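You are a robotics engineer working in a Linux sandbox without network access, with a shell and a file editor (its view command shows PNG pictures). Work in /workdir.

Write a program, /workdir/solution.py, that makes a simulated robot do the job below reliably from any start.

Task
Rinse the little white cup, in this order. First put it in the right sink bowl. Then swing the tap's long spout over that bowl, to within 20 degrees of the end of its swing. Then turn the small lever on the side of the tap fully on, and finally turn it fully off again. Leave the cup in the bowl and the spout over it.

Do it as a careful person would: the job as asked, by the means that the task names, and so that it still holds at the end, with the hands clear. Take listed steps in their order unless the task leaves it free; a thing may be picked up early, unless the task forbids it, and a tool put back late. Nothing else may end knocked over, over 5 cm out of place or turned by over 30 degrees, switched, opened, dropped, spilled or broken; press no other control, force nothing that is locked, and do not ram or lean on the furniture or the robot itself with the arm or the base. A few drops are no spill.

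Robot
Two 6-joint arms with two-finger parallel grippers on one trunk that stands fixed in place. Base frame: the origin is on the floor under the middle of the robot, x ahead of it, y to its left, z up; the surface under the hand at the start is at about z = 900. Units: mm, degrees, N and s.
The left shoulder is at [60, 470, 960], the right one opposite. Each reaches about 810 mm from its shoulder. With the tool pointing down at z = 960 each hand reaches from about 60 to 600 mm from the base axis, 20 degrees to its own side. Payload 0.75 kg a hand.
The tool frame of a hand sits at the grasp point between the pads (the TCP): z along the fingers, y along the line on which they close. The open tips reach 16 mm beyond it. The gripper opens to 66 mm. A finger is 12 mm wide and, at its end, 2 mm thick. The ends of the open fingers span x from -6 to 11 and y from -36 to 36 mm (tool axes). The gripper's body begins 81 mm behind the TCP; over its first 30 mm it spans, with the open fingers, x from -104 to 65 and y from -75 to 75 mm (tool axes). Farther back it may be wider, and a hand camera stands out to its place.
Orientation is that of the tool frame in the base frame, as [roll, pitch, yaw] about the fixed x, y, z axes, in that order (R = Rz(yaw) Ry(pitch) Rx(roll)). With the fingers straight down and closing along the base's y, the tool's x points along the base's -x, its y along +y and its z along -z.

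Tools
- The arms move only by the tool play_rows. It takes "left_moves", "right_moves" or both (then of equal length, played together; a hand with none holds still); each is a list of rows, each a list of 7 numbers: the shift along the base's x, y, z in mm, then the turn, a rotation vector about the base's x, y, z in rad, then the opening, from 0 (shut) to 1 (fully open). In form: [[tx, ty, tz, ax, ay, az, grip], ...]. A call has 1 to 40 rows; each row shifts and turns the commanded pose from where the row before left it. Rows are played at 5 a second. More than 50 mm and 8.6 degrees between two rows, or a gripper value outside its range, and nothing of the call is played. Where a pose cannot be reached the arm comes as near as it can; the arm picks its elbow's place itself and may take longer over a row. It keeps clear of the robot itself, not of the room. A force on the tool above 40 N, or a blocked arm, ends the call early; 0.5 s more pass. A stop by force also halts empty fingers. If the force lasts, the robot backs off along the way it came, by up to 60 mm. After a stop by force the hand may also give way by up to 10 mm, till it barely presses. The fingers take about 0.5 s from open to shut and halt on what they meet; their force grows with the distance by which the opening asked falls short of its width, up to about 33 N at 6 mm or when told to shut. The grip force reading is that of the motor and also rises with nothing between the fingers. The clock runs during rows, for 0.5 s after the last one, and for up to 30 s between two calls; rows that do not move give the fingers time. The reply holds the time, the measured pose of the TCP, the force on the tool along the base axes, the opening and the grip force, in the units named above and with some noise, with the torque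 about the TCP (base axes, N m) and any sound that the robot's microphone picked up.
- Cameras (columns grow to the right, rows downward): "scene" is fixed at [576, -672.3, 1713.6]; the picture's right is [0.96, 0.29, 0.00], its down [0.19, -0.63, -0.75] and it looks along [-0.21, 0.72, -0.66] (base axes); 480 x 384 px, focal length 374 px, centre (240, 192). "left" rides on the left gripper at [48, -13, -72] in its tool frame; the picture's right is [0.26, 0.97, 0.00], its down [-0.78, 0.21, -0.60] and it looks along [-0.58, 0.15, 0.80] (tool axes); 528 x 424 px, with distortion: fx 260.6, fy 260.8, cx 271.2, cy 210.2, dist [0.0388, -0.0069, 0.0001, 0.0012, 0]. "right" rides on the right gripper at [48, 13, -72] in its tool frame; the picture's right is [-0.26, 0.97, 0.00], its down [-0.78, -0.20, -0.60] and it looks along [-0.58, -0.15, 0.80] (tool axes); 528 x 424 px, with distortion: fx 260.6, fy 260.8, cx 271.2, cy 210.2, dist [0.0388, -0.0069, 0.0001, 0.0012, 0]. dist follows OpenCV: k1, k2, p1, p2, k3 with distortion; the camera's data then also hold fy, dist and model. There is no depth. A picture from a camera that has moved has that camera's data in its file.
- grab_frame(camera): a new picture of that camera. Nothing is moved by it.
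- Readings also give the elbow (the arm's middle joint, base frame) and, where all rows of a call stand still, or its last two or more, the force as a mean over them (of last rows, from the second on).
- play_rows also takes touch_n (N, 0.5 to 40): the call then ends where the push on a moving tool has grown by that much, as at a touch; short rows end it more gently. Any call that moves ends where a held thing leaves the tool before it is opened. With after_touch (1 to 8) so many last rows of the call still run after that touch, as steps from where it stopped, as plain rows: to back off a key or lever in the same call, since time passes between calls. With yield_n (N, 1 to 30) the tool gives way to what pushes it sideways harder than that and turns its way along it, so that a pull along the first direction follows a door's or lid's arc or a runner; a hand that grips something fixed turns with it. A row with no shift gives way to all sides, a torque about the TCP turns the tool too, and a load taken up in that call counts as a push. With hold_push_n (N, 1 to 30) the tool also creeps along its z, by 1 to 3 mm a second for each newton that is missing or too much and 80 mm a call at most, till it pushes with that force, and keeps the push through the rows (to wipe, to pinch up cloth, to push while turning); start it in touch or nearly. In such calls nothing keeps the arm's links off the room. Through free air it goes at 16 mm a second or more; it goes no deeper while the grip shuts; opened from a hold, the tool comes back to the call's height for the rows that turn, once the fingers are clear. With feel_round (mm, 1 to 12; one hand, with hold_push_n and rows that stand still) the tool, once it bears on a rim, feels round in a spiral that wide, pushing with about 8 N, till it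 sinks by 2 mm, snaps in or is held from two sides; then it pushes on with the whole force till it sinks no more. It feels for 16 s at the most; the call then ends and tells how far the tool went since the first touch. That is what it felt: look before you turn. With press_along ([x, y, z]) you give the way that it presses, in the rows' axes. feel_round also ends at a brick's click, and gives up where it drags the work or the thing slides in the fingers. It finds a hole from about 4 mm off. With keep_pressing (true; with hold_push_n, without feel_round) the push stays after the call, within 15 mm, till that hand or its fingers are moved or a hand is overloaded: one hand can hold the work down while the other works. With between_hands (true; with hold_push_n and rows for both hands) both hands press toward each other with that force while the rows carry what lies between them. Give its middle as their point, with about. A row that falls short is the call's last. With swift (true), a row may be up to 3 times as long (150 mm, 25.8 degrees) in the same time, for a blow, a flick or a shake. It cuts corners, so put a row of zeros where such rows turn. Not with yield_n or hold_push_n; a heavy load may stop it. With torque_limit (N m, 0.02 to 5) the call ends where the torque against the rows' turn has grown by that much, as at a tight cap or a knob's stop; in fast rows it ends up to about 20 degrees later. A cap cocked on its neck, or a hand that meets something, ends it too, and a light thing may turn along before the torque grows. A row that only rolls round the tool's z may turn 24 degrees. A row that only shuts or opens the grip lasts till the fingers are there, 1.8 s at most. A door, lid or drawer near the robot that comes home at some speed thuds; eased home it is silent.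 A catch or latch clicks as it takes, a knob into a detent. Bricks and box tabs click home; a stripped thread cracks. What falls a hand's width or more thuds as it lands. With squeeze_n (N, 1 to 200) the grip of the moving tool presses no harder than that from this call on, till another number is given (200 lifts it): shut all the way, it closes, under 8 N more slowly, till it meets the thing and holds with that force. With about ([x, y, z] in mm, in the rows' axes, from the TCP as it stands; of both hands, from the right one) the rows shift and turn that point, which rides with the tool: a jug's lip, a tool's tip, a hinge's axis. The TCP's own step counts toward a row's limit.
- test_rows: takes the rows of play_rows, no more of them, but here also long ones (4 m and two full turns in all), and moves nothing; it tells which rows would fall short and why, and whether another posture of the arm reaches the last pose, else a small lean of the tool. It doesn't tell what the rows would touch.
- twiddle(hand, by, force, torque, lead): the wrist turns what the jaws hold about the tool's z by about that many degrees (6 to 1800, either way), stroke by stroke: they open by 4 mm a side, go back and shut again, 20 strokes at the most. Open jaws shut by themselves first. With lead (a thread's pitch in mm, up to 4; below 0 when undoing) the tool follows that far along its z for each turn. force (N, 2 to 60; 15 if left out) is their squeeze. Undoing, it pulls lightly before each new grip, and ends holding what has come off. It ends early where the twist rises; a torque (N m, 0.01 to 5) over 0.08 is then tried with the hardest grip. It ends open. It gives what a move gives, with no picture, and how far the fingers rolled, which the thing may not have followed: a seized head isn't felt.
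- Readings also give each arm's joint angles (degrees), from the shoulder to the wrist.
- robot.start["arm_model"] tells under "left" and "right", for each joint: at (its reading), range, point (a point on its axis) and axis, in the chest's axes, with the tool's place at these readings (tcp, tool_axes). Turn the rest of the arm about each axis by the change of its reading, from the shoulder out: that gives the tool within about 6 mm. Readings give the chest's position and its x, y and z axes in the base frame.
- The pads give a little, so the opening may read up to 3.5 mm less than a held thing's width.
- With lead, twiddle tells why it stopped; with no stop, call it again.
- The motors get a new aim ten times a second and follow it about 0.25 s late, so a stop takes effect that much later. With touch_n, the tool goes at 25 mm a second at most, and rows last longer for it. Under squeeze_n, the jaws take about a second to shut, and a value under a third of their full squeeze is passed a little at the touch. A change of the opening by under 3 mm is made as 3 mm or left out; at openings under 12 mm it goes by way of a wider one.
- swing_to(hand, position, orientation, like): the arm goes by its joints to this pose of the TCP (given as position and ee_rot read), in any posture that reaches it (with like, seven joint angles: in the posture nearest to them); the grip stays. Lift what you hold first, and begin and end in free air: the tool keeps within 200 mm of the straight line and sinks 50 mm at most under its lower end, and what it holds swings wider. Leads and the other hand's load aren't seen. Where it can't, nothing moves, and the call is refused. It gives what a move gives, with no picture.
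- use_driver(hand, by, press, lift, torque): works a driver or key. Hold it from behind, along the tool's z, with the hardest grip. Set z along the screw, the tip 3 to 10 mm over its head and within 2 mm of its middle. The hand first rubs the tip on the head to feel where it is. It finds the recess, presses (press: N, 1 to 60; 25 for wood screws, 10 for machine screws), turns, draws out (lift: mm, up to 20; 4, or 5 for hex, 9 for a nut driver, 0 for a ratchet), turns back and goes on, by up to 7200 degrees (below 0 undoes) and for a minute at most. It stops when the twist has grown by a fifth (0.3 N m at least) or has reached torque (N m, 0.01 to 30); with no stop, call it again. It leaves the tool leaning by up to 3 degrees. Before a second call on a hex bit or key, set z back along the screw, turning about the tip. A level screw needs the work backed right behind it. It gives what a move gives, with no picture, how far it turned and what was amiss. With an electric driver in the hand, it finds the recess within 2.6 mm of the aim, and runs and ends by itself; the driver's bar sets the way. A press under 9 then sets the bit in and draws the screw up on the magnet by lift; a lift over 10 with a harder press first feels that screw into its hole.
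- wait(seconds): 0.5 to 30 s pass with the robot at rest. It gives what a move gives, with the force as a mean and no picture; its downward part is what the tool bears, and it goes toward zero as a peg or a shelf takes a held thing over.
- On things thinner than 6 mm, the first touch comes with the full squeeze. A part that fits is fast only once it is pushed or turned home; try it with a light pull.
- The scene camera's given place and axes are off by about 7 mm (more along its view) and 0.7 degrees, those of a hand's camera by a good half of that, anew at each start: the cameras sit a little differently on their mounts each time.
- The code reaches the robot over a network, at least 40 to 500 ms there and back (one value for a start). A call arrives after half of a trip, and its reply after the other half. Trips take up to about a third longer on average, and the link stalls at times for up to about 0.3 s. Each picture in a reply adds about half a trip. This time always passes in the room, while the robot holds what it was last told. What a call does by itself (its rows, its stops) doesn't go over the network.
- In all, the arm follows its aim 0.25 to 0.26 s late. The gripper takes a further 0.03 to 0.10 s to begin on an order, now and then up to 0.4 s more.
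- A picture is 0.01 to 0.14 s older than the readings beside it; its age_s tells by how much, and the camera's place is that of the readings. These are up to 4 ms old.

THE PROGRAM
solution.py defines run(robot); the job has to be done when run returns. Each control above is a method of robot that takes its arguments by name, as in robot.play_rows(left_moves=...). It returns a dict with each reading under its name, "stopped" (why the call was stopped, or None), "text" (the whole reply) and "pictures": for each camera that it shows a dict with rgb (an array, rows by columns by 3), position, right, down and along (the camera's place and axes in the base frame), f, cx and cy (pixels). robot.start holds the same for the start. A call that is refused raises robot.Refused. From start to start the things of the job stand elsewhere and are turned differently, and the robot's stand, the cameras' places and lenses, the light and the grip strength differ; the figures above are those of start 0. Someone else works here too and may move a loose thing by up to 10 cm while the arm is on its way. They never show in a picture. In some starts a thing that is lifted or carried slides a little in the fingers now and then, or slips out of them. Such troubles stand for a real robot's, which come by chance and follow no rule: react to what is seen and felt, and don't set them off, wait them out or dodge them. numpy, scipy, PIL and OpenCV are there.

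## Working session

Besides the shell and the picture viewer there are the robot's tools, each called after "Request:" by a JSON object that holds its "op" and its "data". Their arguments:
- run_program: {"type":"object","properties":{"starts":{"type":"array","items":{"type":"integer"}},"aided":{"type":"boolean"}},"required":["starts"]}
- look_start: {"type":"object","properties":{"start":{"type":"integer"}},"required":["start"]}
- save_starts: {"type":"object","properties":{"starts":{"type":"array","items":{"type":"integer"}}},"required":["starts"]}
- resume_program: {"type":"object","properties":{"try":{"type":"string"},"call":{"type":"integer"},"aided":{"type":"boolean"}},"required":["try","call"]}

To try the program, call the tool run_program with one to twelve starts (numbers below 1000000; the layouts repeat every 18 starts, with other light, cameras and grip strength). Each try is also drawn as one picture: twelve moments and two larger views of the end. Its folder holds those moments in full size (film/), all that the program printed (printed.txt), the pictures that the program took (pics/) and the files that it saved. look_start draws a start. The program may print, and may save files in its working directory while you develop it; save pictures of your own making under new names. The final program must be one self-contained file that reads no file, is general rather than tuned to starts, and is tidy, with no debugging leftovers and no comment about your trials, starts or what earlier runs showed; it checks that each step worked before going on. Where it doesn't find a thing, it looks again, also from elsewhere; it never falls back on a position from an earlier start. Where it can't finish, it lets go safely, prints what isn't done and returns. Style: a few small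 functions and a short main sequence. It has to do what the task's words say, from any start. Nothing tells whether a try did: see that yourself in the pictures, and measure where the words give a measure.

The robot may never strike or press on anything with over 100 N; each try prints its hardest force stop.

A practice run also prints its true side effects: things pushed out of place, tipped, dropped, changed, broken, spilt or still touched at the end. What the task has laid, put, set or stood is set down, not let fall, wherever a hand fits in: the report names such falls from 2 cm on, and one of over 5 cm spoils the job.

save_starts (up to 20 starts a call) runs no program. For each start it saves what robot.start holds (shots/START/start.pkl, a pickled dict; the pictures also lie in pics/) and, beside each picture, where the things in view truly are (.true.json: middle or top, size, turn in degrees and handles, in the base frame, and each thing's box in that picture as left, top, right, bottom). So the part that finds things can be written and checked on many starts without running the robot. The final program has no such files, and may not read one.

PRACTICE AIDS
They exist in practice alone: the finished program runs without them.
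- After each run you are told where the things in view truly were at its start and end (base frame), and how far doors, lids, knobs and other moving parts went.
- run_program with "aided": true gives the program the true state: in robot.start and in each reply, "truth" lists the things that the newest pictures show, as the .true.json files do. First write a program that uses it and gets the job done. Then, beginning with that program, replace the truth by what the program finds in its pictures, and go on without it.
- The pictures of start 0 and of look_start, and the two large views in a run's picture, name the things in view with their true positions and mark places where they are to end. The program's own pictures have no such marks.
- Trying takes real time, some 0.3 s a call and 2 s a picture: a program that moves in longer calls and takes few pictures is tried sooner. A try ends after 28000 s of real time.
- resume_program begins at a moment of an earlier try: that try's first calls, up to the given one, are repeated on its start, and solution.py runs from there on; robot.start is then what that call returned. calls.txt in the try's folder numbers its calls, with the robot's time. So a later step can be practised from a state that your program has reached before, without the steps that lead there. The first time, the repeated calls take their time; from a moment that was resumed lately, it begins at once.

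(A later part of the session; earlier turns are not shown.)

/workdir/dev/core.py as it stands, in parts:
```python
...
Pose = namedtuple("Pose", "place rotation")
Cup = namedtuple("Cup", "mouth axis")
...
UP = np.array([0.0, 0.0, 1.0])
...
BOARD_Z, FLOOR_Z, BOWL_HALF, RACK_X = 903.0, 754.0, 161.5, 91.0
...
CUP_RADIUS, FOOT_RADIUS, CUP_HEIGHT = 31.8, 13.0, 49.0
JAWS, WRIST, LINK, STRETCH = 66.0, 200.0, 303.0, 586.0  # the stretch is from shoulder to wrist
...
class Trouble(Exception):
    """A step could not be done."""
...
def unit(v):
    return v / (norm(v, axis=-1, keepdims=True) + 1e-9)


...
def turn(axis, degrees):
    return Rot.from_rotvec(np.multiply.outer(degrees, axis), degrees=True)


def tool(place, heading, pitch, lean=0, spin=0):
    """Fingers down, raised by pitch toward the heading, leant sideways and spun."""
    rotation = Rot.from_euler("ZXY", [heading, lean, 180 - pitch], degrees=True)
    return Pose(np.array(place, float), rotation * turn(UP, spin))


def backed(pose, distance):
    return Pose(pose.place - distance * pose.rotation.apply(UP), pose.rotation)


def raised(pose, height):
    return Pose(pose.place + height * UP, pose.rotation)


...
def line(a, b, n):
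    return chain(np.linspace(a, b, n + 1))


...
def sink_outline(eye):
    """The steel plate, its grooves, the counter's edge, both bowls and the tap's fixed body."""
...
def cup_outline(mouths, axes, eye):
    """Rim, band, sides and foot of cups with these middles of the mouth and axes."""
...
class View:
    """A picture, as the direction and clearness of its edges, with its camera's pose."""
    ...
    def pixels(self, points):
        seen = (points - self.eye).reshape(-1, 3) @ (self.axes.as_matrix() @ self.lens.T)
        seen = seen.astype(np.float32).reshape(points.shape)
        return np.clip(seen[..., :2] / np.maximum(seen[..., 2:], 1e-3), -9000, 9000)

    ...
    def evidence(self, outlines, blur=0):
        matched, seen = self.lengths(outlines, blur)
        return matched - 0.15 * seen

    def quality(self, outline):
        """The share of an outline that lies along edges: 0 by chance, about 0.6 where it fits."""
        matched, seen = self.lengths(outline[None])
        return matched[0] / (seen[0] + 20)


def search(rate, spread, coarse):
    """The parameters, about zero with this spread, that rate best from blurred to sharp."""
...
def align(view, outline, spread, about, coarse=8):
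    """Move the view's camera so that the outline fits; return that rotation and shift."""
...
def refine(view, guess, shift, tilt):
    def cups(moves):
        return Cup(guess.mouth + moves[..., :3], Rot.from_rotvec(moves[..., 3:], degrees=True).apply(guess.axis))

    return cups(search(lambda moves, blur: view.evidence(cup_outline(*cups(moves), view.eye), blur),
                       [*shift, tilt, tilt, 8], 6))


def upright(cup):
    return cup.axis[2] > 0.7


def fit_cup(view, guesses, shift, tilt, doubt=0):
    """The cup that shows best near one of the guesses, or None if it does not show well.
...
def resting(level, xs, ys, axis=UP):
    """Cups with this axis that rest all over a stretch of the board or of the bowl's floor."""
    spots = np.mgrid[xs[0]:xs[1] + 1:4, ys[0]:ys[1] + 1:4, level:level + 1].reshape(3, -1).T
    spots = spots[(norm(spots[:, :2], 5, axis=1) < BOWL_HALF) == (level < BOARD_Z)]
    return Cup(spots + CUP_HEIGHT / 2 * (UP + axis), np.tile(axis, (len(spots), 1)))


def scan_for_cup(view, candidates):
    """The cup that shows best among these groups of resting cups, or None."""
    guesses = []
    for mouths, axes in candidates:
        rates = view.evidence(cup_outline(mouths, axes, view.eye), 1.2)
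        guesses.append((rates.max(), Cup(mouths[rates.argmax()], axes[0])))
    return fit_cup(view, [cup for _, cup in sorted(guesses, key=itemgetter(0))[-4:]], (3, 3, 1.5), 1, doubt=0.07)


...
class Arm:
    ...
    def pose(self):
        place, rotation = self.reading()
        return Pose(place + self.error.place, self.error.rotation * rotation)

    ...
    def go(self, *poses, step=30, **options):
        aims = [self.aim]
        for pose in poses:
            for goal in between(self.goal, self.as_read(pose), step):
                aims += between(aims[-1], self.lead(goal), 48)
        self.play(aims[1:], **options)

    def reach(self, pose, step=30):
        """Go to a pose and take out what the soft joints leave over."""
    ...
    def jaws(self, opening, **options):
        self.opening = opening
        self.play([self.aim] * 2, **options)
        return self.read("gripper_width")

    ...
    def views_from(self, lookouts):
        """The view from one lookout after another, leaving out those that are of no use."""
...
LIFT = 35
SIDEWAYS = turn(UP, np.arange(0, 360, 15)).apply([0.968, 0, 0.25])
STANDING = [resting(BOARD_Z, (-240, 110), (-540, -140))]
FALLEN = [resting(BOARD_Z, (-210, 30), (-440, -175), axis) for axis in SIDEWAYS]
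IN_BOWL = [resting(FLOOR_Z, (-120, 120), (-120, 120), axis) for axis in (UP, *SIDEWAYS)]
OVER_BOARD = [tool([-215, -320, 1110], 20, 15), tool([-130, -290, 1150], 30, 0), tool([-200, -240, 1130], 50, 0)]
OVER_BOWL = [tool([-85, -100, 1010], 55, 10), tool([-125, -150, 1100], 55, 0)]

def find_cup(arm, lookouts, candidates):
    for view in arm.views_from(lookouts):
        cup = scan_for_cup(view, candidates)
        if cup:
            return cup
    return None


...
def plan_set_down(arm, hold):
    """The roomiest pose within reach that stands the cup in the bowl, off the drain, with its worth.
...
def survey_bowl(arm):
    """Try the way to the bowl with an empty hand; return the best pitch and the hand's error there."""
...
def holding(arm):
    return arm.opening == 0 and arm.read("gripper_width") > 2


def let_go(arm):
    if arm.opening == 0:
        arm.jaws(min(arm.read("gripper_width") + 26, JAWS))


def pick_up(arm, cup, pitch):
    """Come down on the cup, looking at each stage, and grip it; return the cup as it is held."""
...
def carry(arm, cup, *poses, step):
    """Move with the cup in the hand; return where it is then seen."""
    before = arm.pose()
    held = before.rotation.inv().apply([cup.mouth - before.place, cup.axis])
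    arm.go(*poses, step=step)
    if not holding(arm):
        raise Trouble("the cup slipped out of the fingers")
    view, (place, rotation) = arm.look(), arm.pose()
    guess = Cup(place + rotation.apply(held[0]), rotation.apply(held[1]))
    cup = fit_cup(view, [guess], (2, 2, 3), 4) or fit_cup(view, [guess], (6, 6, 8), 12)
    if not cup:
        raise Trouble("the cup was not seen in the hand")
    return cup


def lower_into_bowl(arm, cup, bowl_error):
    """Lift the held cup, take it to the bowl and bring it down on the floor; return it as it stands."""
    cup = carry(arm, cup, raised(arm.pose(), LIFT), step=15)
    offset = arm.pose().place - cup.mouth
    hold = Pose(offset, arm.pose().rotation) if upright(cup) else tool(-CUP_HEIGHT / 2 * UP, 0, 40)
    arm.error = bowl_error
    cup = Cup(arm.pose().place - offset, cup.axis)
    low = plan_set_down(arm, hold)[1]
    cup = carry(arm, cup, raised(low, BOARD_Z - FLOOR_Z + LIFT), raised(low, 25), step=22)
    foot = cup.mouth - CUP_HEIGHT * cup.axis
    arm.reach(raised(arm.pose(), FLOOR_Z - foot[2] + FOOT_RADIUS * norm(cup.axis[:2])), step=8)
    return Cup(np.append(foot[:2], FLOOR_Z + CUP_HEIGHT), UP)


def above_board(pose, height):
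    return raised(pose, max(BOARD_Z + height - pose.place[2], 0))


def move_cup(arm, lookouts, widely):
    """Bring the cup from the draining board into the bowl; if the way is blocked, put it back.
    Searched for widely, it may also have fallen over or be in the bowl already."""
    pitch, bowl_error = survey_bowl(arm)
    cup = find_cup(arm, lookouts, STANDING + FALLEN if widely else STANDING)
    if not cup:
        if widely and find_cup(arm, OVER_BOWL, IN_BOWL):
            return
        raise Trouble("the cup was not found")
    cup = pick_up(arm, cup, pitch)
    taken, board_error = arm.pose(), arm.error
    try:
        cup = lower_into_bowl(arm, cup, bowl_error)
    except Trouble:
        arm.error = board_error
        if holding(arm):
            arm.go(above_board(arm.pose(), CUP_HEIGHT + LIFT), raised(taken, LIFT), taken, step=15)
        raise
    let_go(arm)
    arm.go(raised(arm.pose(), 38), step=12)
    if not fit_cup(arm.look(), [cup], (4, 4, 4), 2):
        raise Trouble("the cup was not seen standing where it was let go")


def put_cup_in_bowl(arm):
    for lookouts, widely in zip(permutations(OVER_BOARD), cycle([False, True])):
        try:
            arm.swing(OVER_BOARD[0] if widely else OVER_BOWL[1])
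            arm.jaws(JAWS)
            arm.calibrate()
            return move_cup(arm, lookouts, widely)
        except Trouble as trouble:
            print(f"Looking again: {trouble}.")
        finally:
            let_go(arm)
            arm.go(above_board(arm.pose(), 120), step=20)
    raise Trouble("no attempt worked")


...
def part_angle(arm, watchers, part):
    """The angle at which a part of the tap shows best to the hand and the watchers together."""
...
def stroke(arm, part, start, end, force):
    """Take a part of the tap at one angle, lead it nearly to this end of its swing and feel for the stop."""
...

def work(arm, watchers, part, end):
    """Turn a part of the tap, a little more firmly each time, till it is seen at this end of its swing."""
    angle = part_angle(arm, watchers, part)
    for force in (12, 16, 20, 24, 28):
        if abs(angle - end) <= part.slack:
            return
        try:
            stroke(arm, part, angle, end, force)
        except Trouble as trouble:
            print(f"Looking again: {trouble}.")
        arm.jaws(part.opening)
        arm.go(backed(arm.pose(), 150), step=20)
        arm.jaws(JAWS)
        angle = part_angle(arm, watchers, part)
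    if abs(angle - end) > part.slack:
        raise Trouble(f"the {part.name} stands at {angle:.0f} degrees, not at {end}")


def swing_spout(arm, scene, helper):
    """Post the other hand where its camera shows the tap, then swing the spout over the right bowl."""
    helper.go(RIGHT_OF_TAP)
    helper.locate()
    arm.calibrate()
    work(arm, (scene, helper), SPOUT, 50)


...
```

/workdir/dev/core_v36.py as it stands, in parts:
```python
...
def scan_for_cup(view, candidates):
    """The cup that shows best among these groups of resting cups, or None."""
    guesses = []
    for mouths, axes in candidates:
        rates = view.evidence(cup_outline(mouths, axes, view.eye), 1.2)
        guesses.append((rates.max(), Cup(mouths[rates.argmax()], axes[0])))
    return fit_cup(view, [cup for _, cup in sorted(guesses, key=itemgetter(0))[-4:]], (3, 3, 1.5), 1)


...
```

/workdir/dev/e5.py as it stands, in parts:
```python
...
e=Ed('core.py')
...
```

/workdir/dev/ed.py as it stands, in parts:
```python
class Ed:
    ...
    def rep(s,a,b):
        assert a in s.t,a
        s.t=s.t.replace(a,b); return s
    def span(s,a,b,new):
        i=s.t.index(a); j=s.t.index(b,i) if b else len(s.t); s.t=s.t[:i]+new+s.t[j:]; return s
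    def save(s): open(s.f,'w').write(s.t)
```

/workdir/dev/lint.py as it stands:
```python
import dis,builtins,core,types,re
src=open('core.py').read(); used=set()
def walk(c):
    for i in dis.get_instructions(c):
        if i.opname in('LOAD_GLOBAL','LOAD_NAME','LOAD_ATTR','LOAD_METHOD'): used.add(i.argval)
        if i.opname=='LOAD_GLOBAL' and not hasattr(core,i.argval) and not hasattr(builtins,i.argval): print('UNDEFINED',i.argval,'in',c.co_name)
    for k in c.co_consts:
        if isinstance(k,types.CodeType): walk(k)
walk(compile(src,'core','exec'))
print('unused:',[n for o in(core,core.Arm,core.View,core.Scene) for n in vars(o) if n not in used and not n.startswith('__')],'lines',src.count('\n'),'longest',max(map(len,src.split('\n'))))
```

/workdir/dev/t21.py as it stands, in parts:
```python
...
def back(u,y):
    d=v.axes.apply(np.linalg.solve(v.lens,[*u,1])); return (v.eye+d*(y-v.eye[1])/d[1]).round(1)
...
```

View /workdir/dev/a.png

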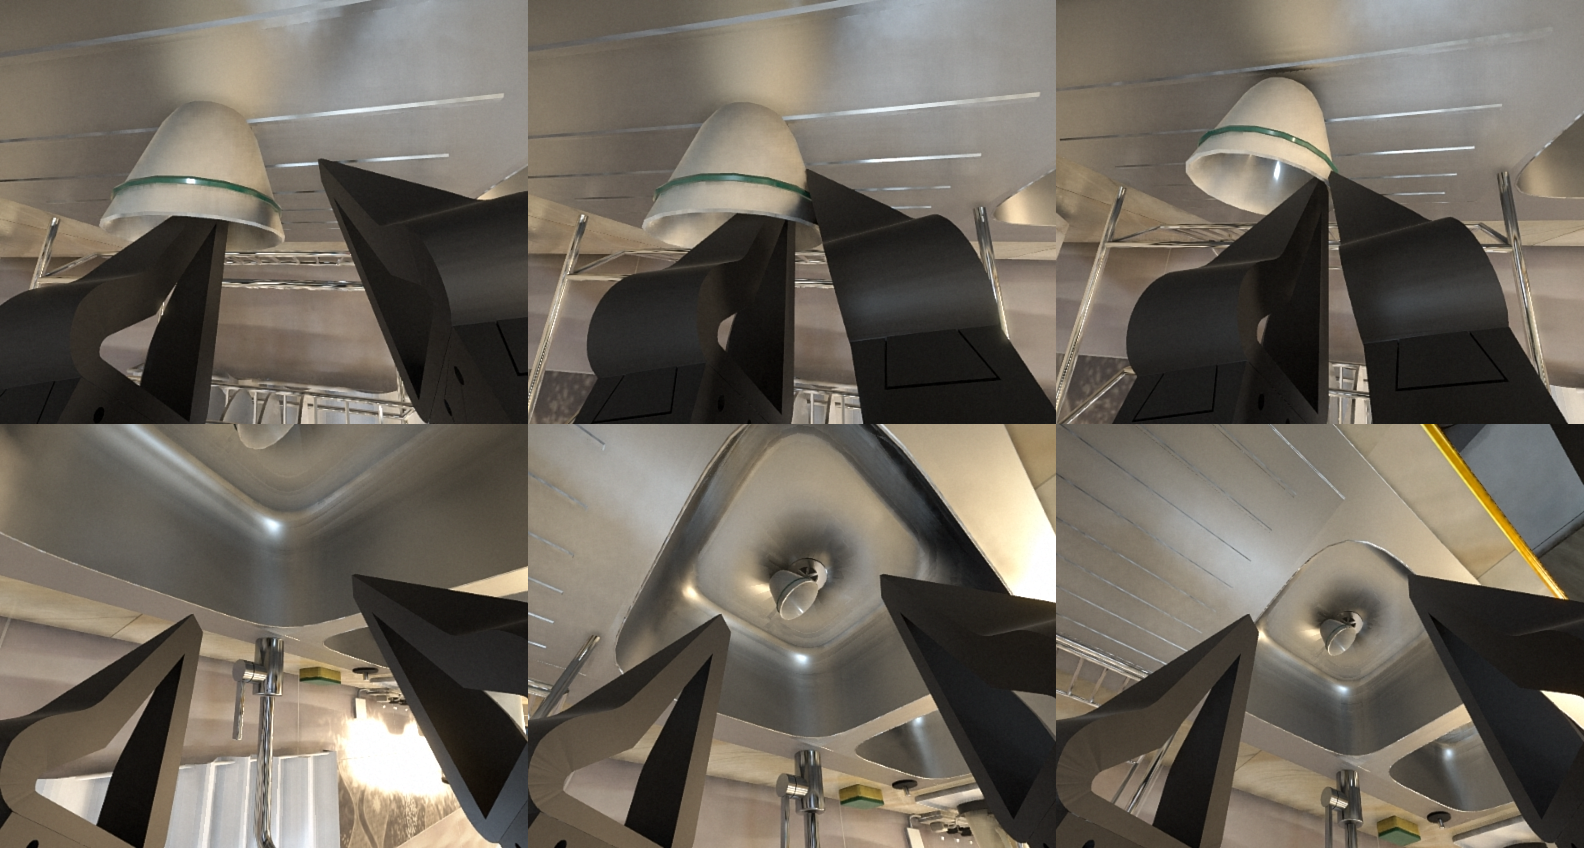

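```bash
cd /workdir/dev && cat > t44.py <<'EOF'
import glob,re,numpy as np
np.set_printoptions(suppress=True,precision=1,linewidth=200)
rows=[]
for f in sorted(glob.glob('../runs/0*/printed.txt')):
    r=int(f.split('/')[2][:3]); s=int(re.search(r'start(\d+)',f).group(1))
    if r<17 or r in (22,23,24,27): continue
    w=None; seq=[]
    for l in open(f):
        m=re.search(r' w(\d+) g',l)
        if m and ' r t' in l: w=int(m.group(1))
        m=re.search(r'held \[([-\d\. ]+)\]\[([-\d\. ]+)\]',l)
        if m and w is not None and w<20:
            p=np.array(m.group(1).split(),float); a=np.array(m.group(2).split(),float)
            seq.append((w,round(float((p-[0,0,16])@a))))
        if 'slipped' in l: seq.append('SLIP')
    if seq: print(r,s,seq)
EOF
python t44.py
cat > t45.py <<'EOF'
from core import *
import core,json,glob,pickle
from PIL import Image
Q=[0]; q0=View.quality
def q(s,o): Q[0]=q0(s,o); return Q[0]
View.quality=q
free=[e for e in pickle.load(open('../runs/034_start56/log.pkl','rb')) if e['cam']=='right'][1]['free']
def load(f,x):
    p=json.load(open(f+'.json')); p['rgb']=np.array(Image.open(f+'.png').convert('RGB'))
    v=View(p); v.eye=v.eye-[x,55,0]; v.edges*=free[...,None]
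    for sp in ((15,15,8,3,3,3),(8,8,8,3,3,3)):
        o=sink_outline(v.eye); o=o[unit(o[:,0]-v.eye)@v.axes.apply(UP)>0.5]
        align(v,o,sp,v.eye,10)
    return v,v.quality(o)
if __name__=='__main__':
  for n in ('048','051','086','088','121','124'):
    v,ql=load(f'../runs/037_start87/pics/{n}_right',540)
    c=scan_for_cup(v,IN_BOWL); print(n,round(ql,2),c and (c.mouth.round(),c.axis.round(2)),round(Q[0],2))
EOF
python t45.py
python - <<'EOF'
from PIL import Image
import glob
fs=sorted(glob.glob('/workdir/runs/036_start75/pics/*_right.png'))[6:12]
print(fs)
W=Image.new('RGB',(528*3,424*2))
for i,n in enumerate(fs): W.paste(Image.open(n).convert('RGB'),(528*(i%3),424*(i//3)))
W.resize((1188,636)).save('/workdir/dev/b.png')
EOF
```

```text
17 27 [(8, 22), (6, 24), (6, 23)]
17 28 [(6, 25), (6, 26), (6, 25)]
17 31 [(6, 21), (5, 24), (2, 19)]
17 32 [(6, 22), (6, 23), (6, 23)]
17 33 [(6, 24), (5, 25), (5, 24)]
17 34 [(5, 22), (4, 23), (4, 23)]
17 35 [(5, 26), (5, 26), (5, 26)]
17 37 [(6, 20), (5, 20), (5, 20)]
18 32 [(6, 23), (6, 24), (6, 23)]
19 36 [(6, 22), (6, 23), (6, 23)]
19 38 [(6, 23), (6, 23), (5, 25)]
19 39 [(6, 22), (6, 23), (5, 23)]
19 40 [(6, 22), (6, 22), (6, 22)]
19 41 [(8, 22), (6, 24), (6, 23)]
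19 42 [(5, 27), (5, 26), (4, 26)]
19 43 [(8, 23), (6, 24), (6, 23)]
19 44 [(6, 22), (6, 23), (6, 23)]
19 45 [(6, 23), (5, 24), (5, 23)]
19 46 [(6, 24), (6, 24), (5, 23)]
19 47 [(7, 25), (6, 26), (6, 26)]
21 49 [(7, 24), (7, 25), (7, 23)]
25 48 [(5, 22), (5, 22), (5, 22)]
25 50 [(6, 21), (6, 22), (5, 22)]
25 51 [(6, 21), (6, 22), (6, 22)]
25 52 [(8, 22), (6, 23), (6, 23)]
25 53 [(8, 25), (6, 25), (6, 25)]
25 55 [(6, 24), (5, 24), (4, 26)]
25 85 [(8, 24), (7, 24), (7, 24)]
26 67 [(7, 19), (7, 19), (7, 19)]
34 103 [(8, 20), (7, 20), (7, 21)]
34 54 [(6, 22), (6, 22), (6, 22)]
34 56 [(6, 23), (5, 24), (5, 24)]
34 57 [(6, 23), (5, 23), (5, 24)]
34 58 [(5, 22), (5, 23), (5, 23)]
34 59 [(9, 22), (6, 23), (6, 23)]
34 60 [(8, 22), (6, 24), (5, 21)]
34 61 [(7, 23), (6, 22), (6, 23)]
36 75 ['SLIP']
37 87 ['SLIP']
048 0.6 None 0.31
051 0.57 None 0.31
086 0.6 None 0.28
088 0.57 None 0.3
121 0.6 None 0.31
124 0.57 None 0.27
['/workdir/runs/036_start75/pics/019_right.png', '/workdir/runs/036_start75/pics/021_right.png', '/workdir/runs/036_start75/pics/024_right.png', '/workdir/runs/036_start75/pics/026_right.png', '/workdir/runs/036_start75/pics/034_right.png', '/workdir/runs/036_start75/pics/035_right.png']
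```

View /workdir/dev/b.png

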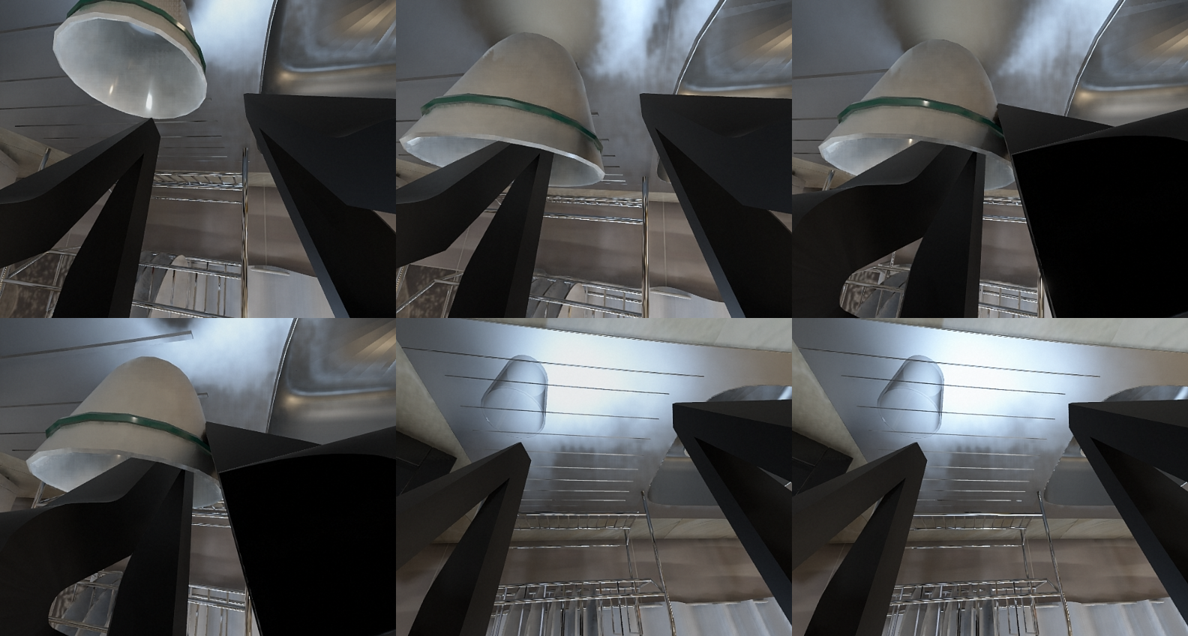

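```bash
cd /workdir/dev && cat > t46.py <<'EOF'
from t45 import *
def und(f):
    p=json.load(open(f+'.json')); rgb=np.array(Image.open(f+'.png').convert('RGB'))
    K=np.array([[p['f'],0,p['cx']],[0,p['fy'],p['cy']],[0,0,1]])
    return cv2.undistort(rgb,K,np.array(p['dist'],float))
tiles=[]
for n in ('048','051'):
    f=f'../runs/037_start87/pics/{n}_right'
    v,ql=load(f,540)
    gs=[]
    for mouths,axes in IN_BOWL:
        rates=v.evidence(cup_outline(mouths,axes,v.eye),1.2); gs.append((rates.max(),Cup(mouths[rates.argmax()],axes[0])))
    gs=sorted(gs,key=itemgetter(0))[-4:]
    for r,g in gs: print(n,round(r,1),g.mouth.round(),g.axis.round(2))
    best=None
    for a in turn(UP,np.arange(-30,60,15)).apply([0.93,0,0.36]):
        c=refine(v,Cup(np.array([18,-18,783])+24.5*a,a),(5,5,4),8)
        o=cup_outline(c.mouth[None],c.axis[None],v.eye); e=v.evidence(o)[0]
        if best is None or e>best[0]: best=(e,c,o[0])
    print('free fit',round(best[0],1),best[1].mouth.round(),best[1].axis.round(2),round(v.quality(best[2]),2))
    c=refine(v,gs[-1][1],(3,3,1.5),1); o1=cup_outline(c.mouth[None],c.axis[None],v.eye)[0]
    im=und(f); S=5; cx,cy=v.pixels(np.array([18,-18,783.])).astype(int)
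    for o in (None,o1,best[2]):
        t=cv2.resize(im[cy-45:cy+45,cx-45:cx+45],None,fx=S,fy=S,interpolation=cv2.INTER_CUBIC)
        if o is not None:
            for a,b in ((v.pixels(o)-[cx-45,cy-45]+0.5)*S).astype(int): cv2.line(t,tuple(map(int,a)),tuple(map(int,b)),(255,0,0),1)
        tiles.append(t)
Image.fromarray(np.vstack([np.hstack(tiles[:3]),np.hstack(tiles[3:])])).save('a.png')
EOF
python t46.py
```

```text
048 45.1 [-44.  -4. 785.] [-0.   -0.97  0.25]
048 49.4 [ 22.  -3. 785.] [-0.25 -0.94  0.25]
048 51.5 [-46.  -3. 785.] [ 0.25 -0.94  0.25]
048 56.6 [-48. -28. 803.] [0. 0. 1.]
free fit 51.3 [ 24.   2. 789.] [0.34 0.93 0.09] 0.34
051 31.8 [108.  79. 785.] [-0.48 -0.84  0.25]
051 31.9 [ 99.  80. 785.] [-0.84 -0.48  0.25]
051 32.5 [-85. -18. 785.] [ 0.94 -0.25  0.25]
051 44.5 [-44. -40. 803.] [0. 0. 1.]
free fit 20.6 [ 34. -32. 790.] [ 0.8  -0.56  0.21] 0.24
```

View /workdir/dev/a.png

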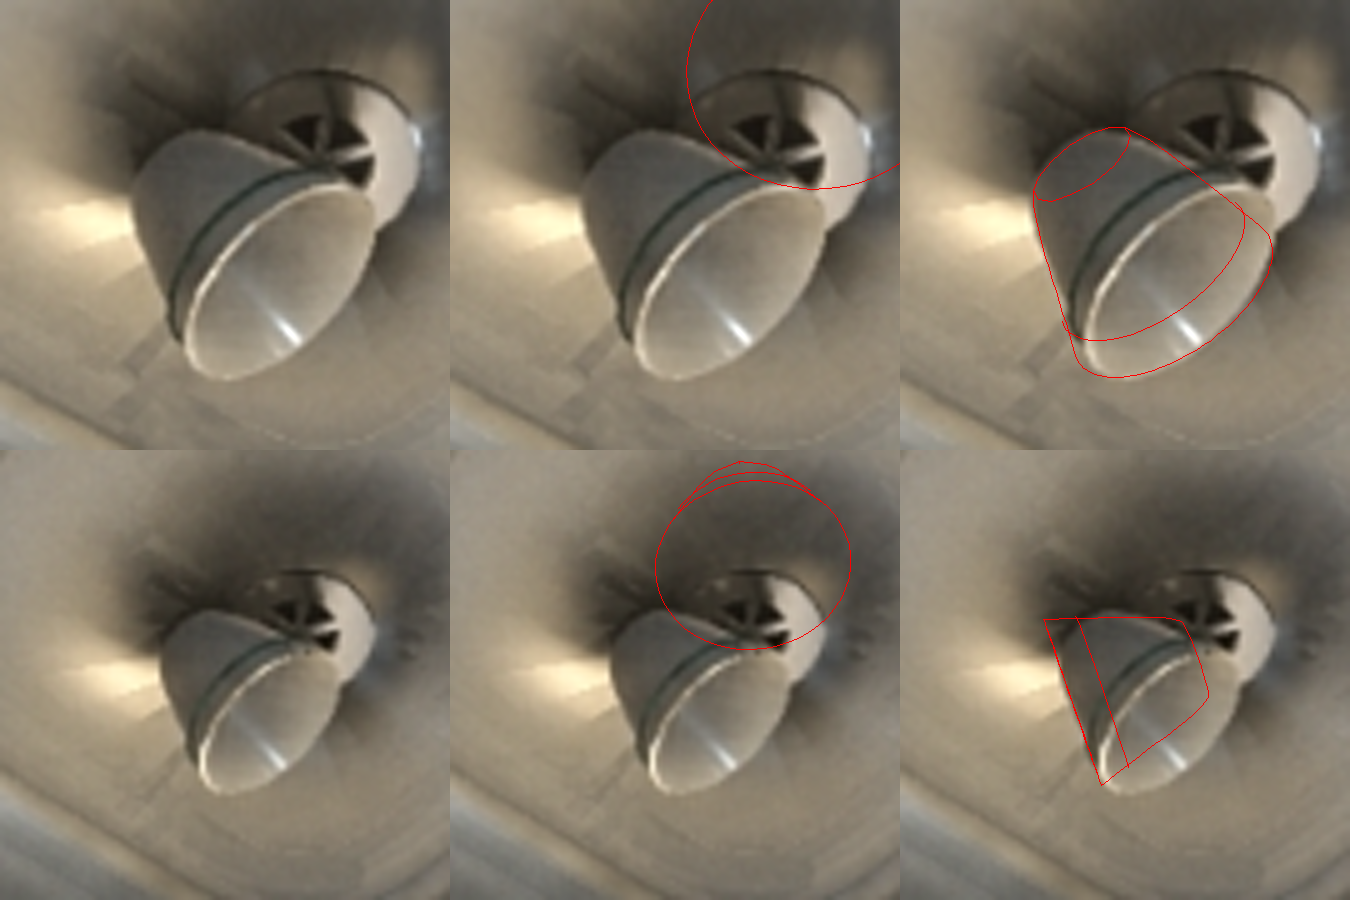

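```bash
cd /workdir/dev && for f in ../runs/0*/printed.txt; do t=$(grep -o "T:cup\[[^]]*\]t[0-9.]*" $f | awk -F']t' '$2>25' | sort | uniq -c | sort -rn | head -3 | tr '\n' ' '); [ -n "$t" ] && echo "$f $t"; done | cut -c1-220
cat > t47.py <<'EOF'
from t45 import *
for n in ('048','051','086'):
    v,ql=load(f'../runs/037_start87/pics/{n}_right',540)
    best=None
    for z in (0.6,0.8):
      for a in turn(UP,np.arange(30,121,30)).apply([np.sqrt(1-z*z),0,z]):
        c=refine(v,Cup(np.array([18,-18,783])+24.5*a,a),(5,5,4),10)
        o=cup_outline(c.mouth[None],c.axis[None],v.eye); e=v.evidence(o)[0]
        if best is None or e>best[0]: best=(e,c,o[0])
    print(n,'free fit',round(best[0],1),best[1].mouth.round(),best[1].axis.round(2),round(v.quality(best[2]),2))
EOF
python t47.py
```

```text
../runs/022_start38/printed.txt       1 T:cup[-139 -270  926]t76       1 T:cup[-139 -269  926]t75       1 T:cup[-114 -259  932]t40 
../runs/022_start41/printed.txt       1 T:cup[ -51 -233  931]t45       1 T:cup[ -33 -228  926]t76       1 T:cup[ -33 -228  926]t75 
../runs/022_start44/printed.txt       1 T:cup[-112 -348  926]t76       1 T:cup[-111 -348  926]t75 
../runs/022_start49/printed.txt       1 T:cup[ -84 -255  926]t73       1 T:cup[ -84 -255  926]t72 
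../runs/023_start41/printed.txt       1 T:cup[ -49 -236  932]t39       1 T:cup[ -27 -229  926]t76 
../runs/023_start44/printed.txt       1 T:cup[-118 -355  955]t74       1 T:cup[-118 -352  926]t76       1 T:cup[-117 -353  926]t75 
../runs/024_start41/printed.txt       1 T:cup[ 23  62 777]t73 
../runs/024_start46/printed.txt       1 T:cup[ 64   8 778]t180 
048 free fit 119.4 [ 10.  -7. 805.] [-0.26  0.54  0.8 ] 0.57
051 free fit 74.6 [ 10.  -6. 804.] [-0.27  0.52  0.81] 0.5
086 free fit 116.5 [  9.  -7. 805.] [-0.27  0.54  0.8 ] 0.56
```

```bash
cd /workdir/dev && cp core.py core_v37.py && cp core_v36.py core.py && python - <<'EOF'
from ed import Ed
e = Ed('core.py')
e.rep('''def scan_for_cup(view, candidates):''', '''def scan_for_cup(view, candidates, tilt):''')
e.rep('''[-4:]], (3, 3, 1.5), 1)''', '''[-4:]], (3, 3, 1.5), tilt)''')
e.rep('''    return Cup(spots + CUP_HEIGHT / 2 * (UP + axis), np.tile(axis, (len(spots), 1)))''',
'''    height = max(CUP_HEIGHT * axis[2] + FOOT_RADIUS * norm(axis[:2]), CUP_RADIUS * norm(axis[:2]))
    return Cup(spots + np.append(CUP_HEIGHT / 2 * axis[:2], height), np.tile(axis, (len(spots), 1)))''')
e.rep('''STANDING = [resting''', '''ASLANT = turn(UP, np.arange(0, 360, 30)).apply([0.57, 0, 0.822])
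STANDING = [resting''')
e.rep('''for axis in (UP, *SIDEWAYS)]''', '''for axis in (UP, -UP, *ASLANT, *SIDEWAYS)]''')
e.rep('''OVER_BOWL = [tool([-85, -100, 1010], 55, 10), tool([-125, -150, 1100], 55, 0)]''',
'''OVER_BOWL = [tool([-125, -150, 1100], 55, 0), tool([-85, -100, 1010], 55, 10), tool([-105, -35, 980], 25, 5)]''')
e.rep('''        cup = scan_for_cup(view, candidates)
        if cup:
            return cup
    return None
''', '''        cup = scan_for_cup(view, candidates, 1)
        if cup:
            return cup
    return None


def cup_in_bowl(arm):
    """Whether the cup, standing or not, shows at the same place in the bowl from two lookouts."""
    sightings = [(view, scan_for_cup(view, IN_BOWL, 6)) for view in arm.views_from(OVER_BOWL)]
    return any(cup and fit_cup(view, [cup], (2, 2, 2), 2) for (_, cup), (view, _) in permutations(sightings, 2))
''')
e.rep('''    if not holding(arm):
        raise Trouble("the cup slipped out of the fingers")
''', '')
e.span('def lower_into_bowl', 'def above_board', '''def set_down(arm, cup, level, righting):
    """Stand the held cup on this level, taking out this share of its tilt, and let go; return it."""
    foot, (place, rotation) = cup.mouth - CUP_HEIGHT * cup.axis, arm.pose()
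    swivel, spot = Rot.from_rotvec(righting * np.cross(cup.axis, UP)), np.append(foot[:2], level)
    standing = Pose(spot + swivel.apply(place - foot), swivel * rotation)
    arm.reach(raised(standing, FOOT_RADIUS * norm(swivel.apply(cup.axis)[:2])), step=8)
    let_go(arm)
    return Cup(spot + CUP_HEIGHT * UP, UP)


def lower_into_bowl(arm, cup, bowl_error):
    """Lift the held cup and, if the grip is still deep, set it down in the bowl; return it as it stands."""
    cup = carry(arm, cup, raised(arm.pose(), LIFT), step=15)
    offset = arm.pose().place - cup.mouth
    if offset @ cup.axis > 2:
        set_down(arm, cup, BOARD_Z, righting=1)
        raise Trouble("the cup slid toward the fingertips")
    hold = Pose(offset, arm.pose().rotation) if upright(cup) else tool(-CUP_HEIGHT / 2 * UP, 0, 40)
    arm.error = bowl_error
    cup = Cup(arm.pose().place - offset, cup.axis)
    low = plan_set_down(arm, hold)[1]
    cup = carry(arm, cup, raised(low, BOARD_Z - FLOOR_Z + LIFT), raised(low, 25), step=22)
    return set_down(arm, cup, FLOOR_Z, righting=0)


''')
e.span('def move_cup', '    cup = pick_up(arm, cup, pitch)', '''def move_cup(arm, lookouts, candidates):
    """Bring the cup from the draining board into the bowl; if the way is blocked, put it back."""
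    pitch, bowl_error = survey_bowl(arm)
    cup = find_cup(arm, lookouts, candidates)
''')
e.rep('''        if cup:
            return cup
    return None
''', '''        if cup:
            return cup
    raise Trouble("the cup was not found")
''')
e.rep('''    cup = find_cup(arm, lookouts, candidates)
    cup = pick_up(arm, cup, pitch)''', '''    cup = pick_up(arm, find_cup(arm, lookouts, candidates), pitch)''')
e.rep('''        raise
    let_go(arm)
''', '''        raise
''')
e.rep('''def put_cup_in_bowl(arm):
    for lookouts''', '''def put_cup_in_bowl(arm):
    """Every other attempt searches widely: the cup may have fallen over or be in the bowl already."""
    for lookouts''')
e.rep('''OVER_BOARD[0] if widely else OVER_BOWL[1])''', '''OVER_BOARD[0] if widely else OVER_BOWL[0])''')
e.rep('''            return move_cup(arm, lookouts, widely)
''', '''            if not (widely and cup_in_bowl(arm)):
                move_cup(arm, lookouts, STANDING + FALLEN if widely else STANDING)
            return
''')
e.span('def work(', 'def swing_spout', '''def work(arm, watchers, part, end):
    """Turn a part of the tap, a little more firmly each time, till it is seen at this end of its swing,
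    or very near it and a stroke has moved it no farther."""
    angle = part_angle(arm, watchers, part)
    if abs(angle - end) <= part.slack:
        return
    for force in (12, 16, 20, 24, 28):
        slack, before = 2 * part.slack, angle
        try:
            stroke(arm, part, angle, end, force)
        except Trouble as trouble:
            print(f"Looking again: {trouble}.")
            slack = part.slack
        arm.jaws(part.opening)
        arm.go(backed(arm.pose(), 150), step=20)
        arm.jaws(JAWS)
        angle = part_angle(arm, watchers, part)
        if abs(angle - end) <= (slack if abs(angle - before) < 1 else part.slack):
            return
    raise Trouble(f"the {part.name} stands at {angle:.0f} degrees, not at {end}")


''')
e.save()
EOF
python lint.py; cat ed.py; sed -n '/^def set_down/,/^# ---.*the tap/p' core.py
python - <<'EOF'
from PIL import Image
import glob
fs=sorted(glob.glob('/workdir/runs/037_start91/pics/*.png'))[-6:-3]
print(fs)
W=Image.new('RGB',(528*3,424))
for i,n in enumerate(fs): W.paste(Image.open(n).convert('RGB'),(528*i,0))
W.save('/workdir/dev/b.png')
EOF
```

```text
unused: ['run'] lines 752 longest 119
class Ed:
    def __init__(s,f): s.f='/workdir/dev/'+f; s.t=open(s.f).read()
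    def rep(s,a,b):
        assert a in s.t,a
        s.t=s.t.replace(a,b); return s
    def span(s,a,b,new):
        i=s.t.index(a); j=s.t.index(b,i) if b else len(s.t); s.t=s.t[:i]+new+s.t[j:]; return s
    def save(s): open(s.f,'w').write(s.t)
def set_down(arm, cup, level, righting):
    """Stand the held cup on this level, taking out this share of its tilt, and let go; return it."""
    foot, (place, rotation) = cup.mouth - CUP_HEIGHT * cup.axis, arm.pose()
    swivel, spot = Rot.from_rotvec(righting * np.cross(cup.axis, UP)), np.append(foot[:2], level)
    standing = Pose(spot + swivel.apply(place - foot), swivel * rotation)
    arm.reach(raised(standing, FOOT_RADIUS * norm(swivel.apply(cup.axis)[:2])), step=8)
    let_go(arm)
    return Cup(spot + CUP_HEIGHT * UP, UP)


def lower_into_bowl(arm, cup, bowl_error):
    """Lift the held cup and, if the grip is still deep, set it down in the bowl; return it as it stands."""
    cup = carry(arm, cup, raised(arm.pose(), LIFT), step=15)
    offset = arm.pose().place - cup.mouth
    if offset @ cup.axis > 2:
        set_down(arm, cup, BOARD_Z, righting=1)
        raise Trouble("the cup slid toward the fingertips")
    hold = Pose(offset, arm.pose().rotation) if upright(cup) else tool(-CUP_HEIGHT / 2 * UP, 0, 40)
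    arm.error = bowl_error
    cup = Cup(arm.pose().place - offset, cup.axis)
    low = plan_set_down(arm, hold)[1]
    cup = carry(arm, cup, raised(low, BOARD_Z - FLOOR_Z + LIFT), raised(low, 25), step=22)
    return set_down(arm, cup, FLOOR_Z, righting=0)


def above_board(pose, height):
    return raised(pose, max(BOARD_Z + height - pose.place[2], 0))


def move_cup(arm, lookouts, candidates):
    """Bring the cup from the draining board into the bowl; if the way is blocked, put it back."""
    pitch, bowl_error = survey_bowl(arm)
    cup = pick_up(arm, find_cup(arm, lookouts, candidates), pitch)
    taken, board_error = arm.pose(), arm.error
    try:
        cup = lower_into_bowl(arm, cup, bowl_error)
    except Trouble:
        arm.error = board_error
        if holding(arm):
            arm.go(above_board(arm.pose(), CUP_HEIGHT + LIFT), raised(taken, LIFT), taken, step=15)
        raise
    arm.go(raised(arm.pose(), 38), step=12)
    if not fit_cup(arm.look(), [cup], (4, 4, 4), 2):
        raise Trouble("the cup was not seen standing where it was let go")


def put_cup_in_bowl(arm):
    """Every other attempt searches widely: the cup may have fallen over or be in the bowl already."""
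    for lookouts, widely in zip(permutations(OVER_BOARD), cycle([False, True])):
        try:
            arm.swing(OVER_BOARD[0] if widely else OVER_BOWL[0])
            arm.jaws(JAWS)
            arm.calibrate()
            if not (widely and cup_in_bowl(arm)):
                move_cup(arm, lookouts, STANDING + FALLEN if widely else STANDING)
            return
        except Trouble as trouble:
            print(f"Looking again: {trouble}.")
        finally:
            let_go(arm)
            arm.go(above_board(arm.pose(), 120), step=20)
    raise Trouble("no attempt worked")


# ---------------------------------------------------------------- the tap
['/workdir/runs/037_start91/pics/208_left.png', '/workdir/runs/037_start91/pics/209_scene.png', '/workdir/runs/037_start91/pics/210_right.png']
```

View /workdir/dev/b.png

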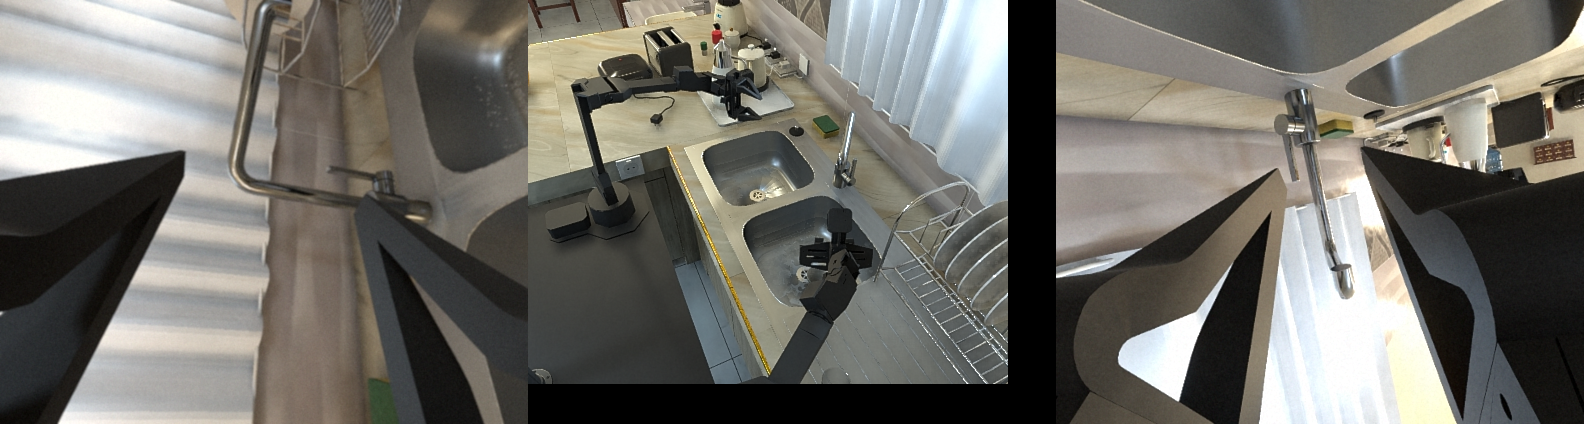

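```bash
cd /workdir/dev && python - <<'EOF'
from ed import Ed
e = Ed('core.py')
e.rep('''    height = max(CUP_HEIGHT * axis[2] + FOOT_RADIUS * norm(axis[:2]), CUP_RADIUS * norm(axis[:2]))
    return Cup(spots + np.append(CUP_HEIGHT / 2 * axis[:2], height), np.tile(axis, (len(spots), 1)))''',
'''    return Cup(spots + CUP_HEIGHT / 2 * (UP + axis), np.tile(axis, (len(spots), 1)))''')
e.span('def work(', 'def swing_spout', '''def work(arm, watchers, part, end):
    """Turn a part of the tap, a little more firmly each time, till it is seen at this end of its swing,
    or very near it after a stroke that moved it no farther."""
    angle, slack = part_angle(arm, watchers, part), part.slack
    for force in (12, 16, 20, 24, 28):
        if abs(angle - end) <= slack:
            return
        try:
            stroke(arm, part, angle, end, force)
        except Trouble as trouble:
            print(f"Looking again: {trouble}.")
        arm.jaws(part.opening)
        arm.go(backed(arm.pose(), 150), step=20)
        arm.jaws(JAWS)
        before, angle = angle, part_angle(arm, watchers, part)
        slack = part.slack + (1.5 if abs(angle - before) < 1 else 0)
    if abs(angle - end) > slack:
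        raise Trouble(f"the {part.name} stands at {angle:.0f} degrees, not at {end}")


''')
e.save()
EOF
python lint.py; cat cuponly.py p; cat core.py wrap.py cuponly.py > ../solution.py
```

```text
unused: ['run'] lines 749 longest 119

def _run(robot):
    scene=Scene(robot); put_cup_in_bowl(Arm(robot,'right',scene)); scene.look()
#!/bin/bash
# p RUN [START]
for x in $(ls -d /workdir/runs/$(printf %03d $1)_start${2:-*}); do echo "== $x"; grep -v '^ *$' $x/printed.txt | sed -E 's/ +/ /g; s/\[ /[/g; s/ \]/]/g' | cut -c1-${W:-170}; done
```

Request:
{"op": "run_program", "data": {"starts": [87,75], "aided": true}}

```text
start 87: the program ran to its end; ended at 44 s after 29 calls; force stops 0; side effects: none; picture: runs/038_start87/film.png
truly, at the start (base frame, mm): kahawa cup middle [521.0, -256.0, 927.0], turned -71.0 degrees; sink right top [540.0, 55.0, 754.0], turned -90.0 degrees; sink swivel spout middle [680.0, 241.0, 1136.0], turned to -10.0 degrees (shut -50.0, open 50.0); sink tap lever middle [745.0, 181.0, 969.0], turned to 0.0 degrees (shut 0.0, open 50.0); microwave door middle [429.0, -595.0, 1021.0], turned to 0.0 degrees (shut 0.0, open 100.0); tea glass middle [390.0, -344.0, 943.0], turned -90.0 degrees; microwave power middle [281.0, -721.0, 1040.0], turned to 100.0 degrees (shut 0.0, open 100.0); microwave timer middle [281.0, -721.0, 965.0], turned to 0.0 degrees (shut 0.0, open 180.0); microwave middle [507.0, -723.0, 1017.0], turned -134.0 degrees; sandwich maker plug middle [290.0, 783.0, 921.0], turned 142.0 degrees; white plate middle [738.0, -375.0, 1168.0], turned 0.0 degrees
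truly, at the end (base frame, mm): kahawa cup middle [563.0, 16.0, 778.0], turned -18.0 degrees; sink right top [540.0, 55.0, 754.0], turned -90.0 degrees; sink swivel spout middle [680.0, 241.0, 1136.0], turned to -10.0 degrees (shut -50.0, open 50.0); sink tap lever middle [745.0, 181.0, 969.0], turned to 0.0 degrees (shut 0.0, open 50.0); white plate middle [738.0, -239.0, 1168.0], turned 0.0 degrees; dish rack middle [736.0, -290.0, 1054.0], turned -90.0 degrees; tea glass middle [390.0, -344.0, 943.0], turned -90.0 degrees; white plate middle [738.0, -273.0, 1168.0], turned 0.0 degrees; sandwich maker plug middle [290.0, 783.0, 921.0], turned 142.0 degrees; white plate middle [738.0, -307.0, 1168.0], turned 0.0 degrees; white plate middle [738.0, -341.0, 1168.0], turned 0.0 degrees
truly, parts that move: sink swivel spout turns from -50 (shut) to 50 (open) degrees: -10 at the start, -10 to -10 on the way, -10 at the end; sink tap lever turns from 0 (shut) to 50 (open) degrees: 0 at the start, 0 to 0 on the way, 0 at the end; microwave door turns from 0 (shut) to 100 (open) degrees: 0 at the start, 0 to 0 on the way, 0 at the end; microwave power turns from 0 (shut) to 100 (open) degrees: 100 at the start, 100 to 100 on the way, 100 at the end; microwave timer turns from 0 (shut) to 180 (open) degrees: 0 at the start, 0 to 0 on the way, 0 at the end; right sink cupboard door turns from 0 (shut) to 95 (open) degrees: 0 at the start, 0 to 0 on the way, 0 at the end

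start 75: the program ran to its end; ended at 59 s after 31 calls; force stops 0; side effects: none; picture: runs/038_start75/film.png
truly, at the start (base frame, mm): kahawa cup middle [388.0, -167.0, 927.0], turned 102.0 degrees; sink right top [490.0, 55.0, 754.0], turned -90.0 degrees; sink swivel spout middle [630.0, 241.0, 1136.0], turned to -10.0 degrees (shut -50.0, open 50.0); sink tap lever middle [695.0, 181.0, 969.0], turned to 0.0 degrees (shut 0.0, open 50.0); microwave door middle [379.0, -595.0, 1021.0], turned to 0.0 degrees (shut 0.0, open 100.0); tea glass middle [340.0, -335.0, 943.0], turned -90.0 degrees; microwave power middle [231.0, -721.0, 1040.0], turned to 100.0 degrees (shut 0.0, open 100.0); microwave timer middle [231.0, -721.0, 965.0], turned to 0.0 degrees (shut 0.0, open 180.0); microwave middle [457.0, -723.0, 1017.0], turned -134.0 degrees; white plate middle [688.0, -375.0, 1168.0], turned 0.0 degrees; white plate middle [688.0, -341.0, 1168.0], turned 0.0 degrees; flask stopper middle [528.0, 815.0, 1142.0], turned -30.0 degrees; white plate middle [688.0, -307.0, 1168.0], turned 0.0 degrees; white plate middle [688.0, -273.0, 1168.0], turned 0.0 degrees; dish rack middle [686.0, -290.0, 1054.0], turned -90.0 degrees; vacuum flask middle [543.0, 806.0, 1011.0], turned -30.0 degrees
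truly, at the end (base frame, mm): kahawa cup middle [521.0, 25.0, 778.0], turned 159.0 degrees; sink right top [490.0, 55.0, 754.0], turned -90.0 degrees; sink swivel spout middle [630.0, 241.0, 1136.0], turned to -10.0 degrees (shut -50.0, open 50.0); sink tap lever middle [695.0, 181.0, 969.0], turned to 0.0 degrees (shut 0.0, open 50.0); white plate middle [688.0, -239.0, 1168.0], turned 0.0 degrees; dish rack middle [686.0, -290.0, 1054.0], turned -90.0 degrees; white plate middle [688.0, -273.0, 1168.0], turned 0.0 degrees; tea glass middle [340.0, -335.0, 943.0], turned -90.0 degrees; white plate middle [688.0, -307.0, 1168.0], turned 0.0 degrees; flask stopper middle [528.0, 815.0, 1142.0], turned -30.0 degrees; white plate middle [688.0, -341.0, 1168.0], turned 0.0 degrees; vacuum flask middle [543.0, 806.0, 1011.0], turned -30.0 degrees
truly, parts that move: sink swivel spout turns from -50 (shut) to 50 (open) degrees: -10 at the start, -10 to -10 on the way, -10 at the end; sink tap lever turns from 0 (shut) to 50 (open) degrees: 0 at the start, 0 to 0 on the way, 0 at the end; microwave door turns from 0 (shut) to 100 (open) degrees: 0 at the start, 0 to 0 on the way, 0 at the end; microwave power turns from 0 (shut) to 100 (open) degrees: 100 at the start, 100 to 100 on the way, 100 at the end; microwave timer turns from 0 (shut) to 180 (open) degrees: 0 at the start, 0 to 0 on the way, 0 at the end
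```

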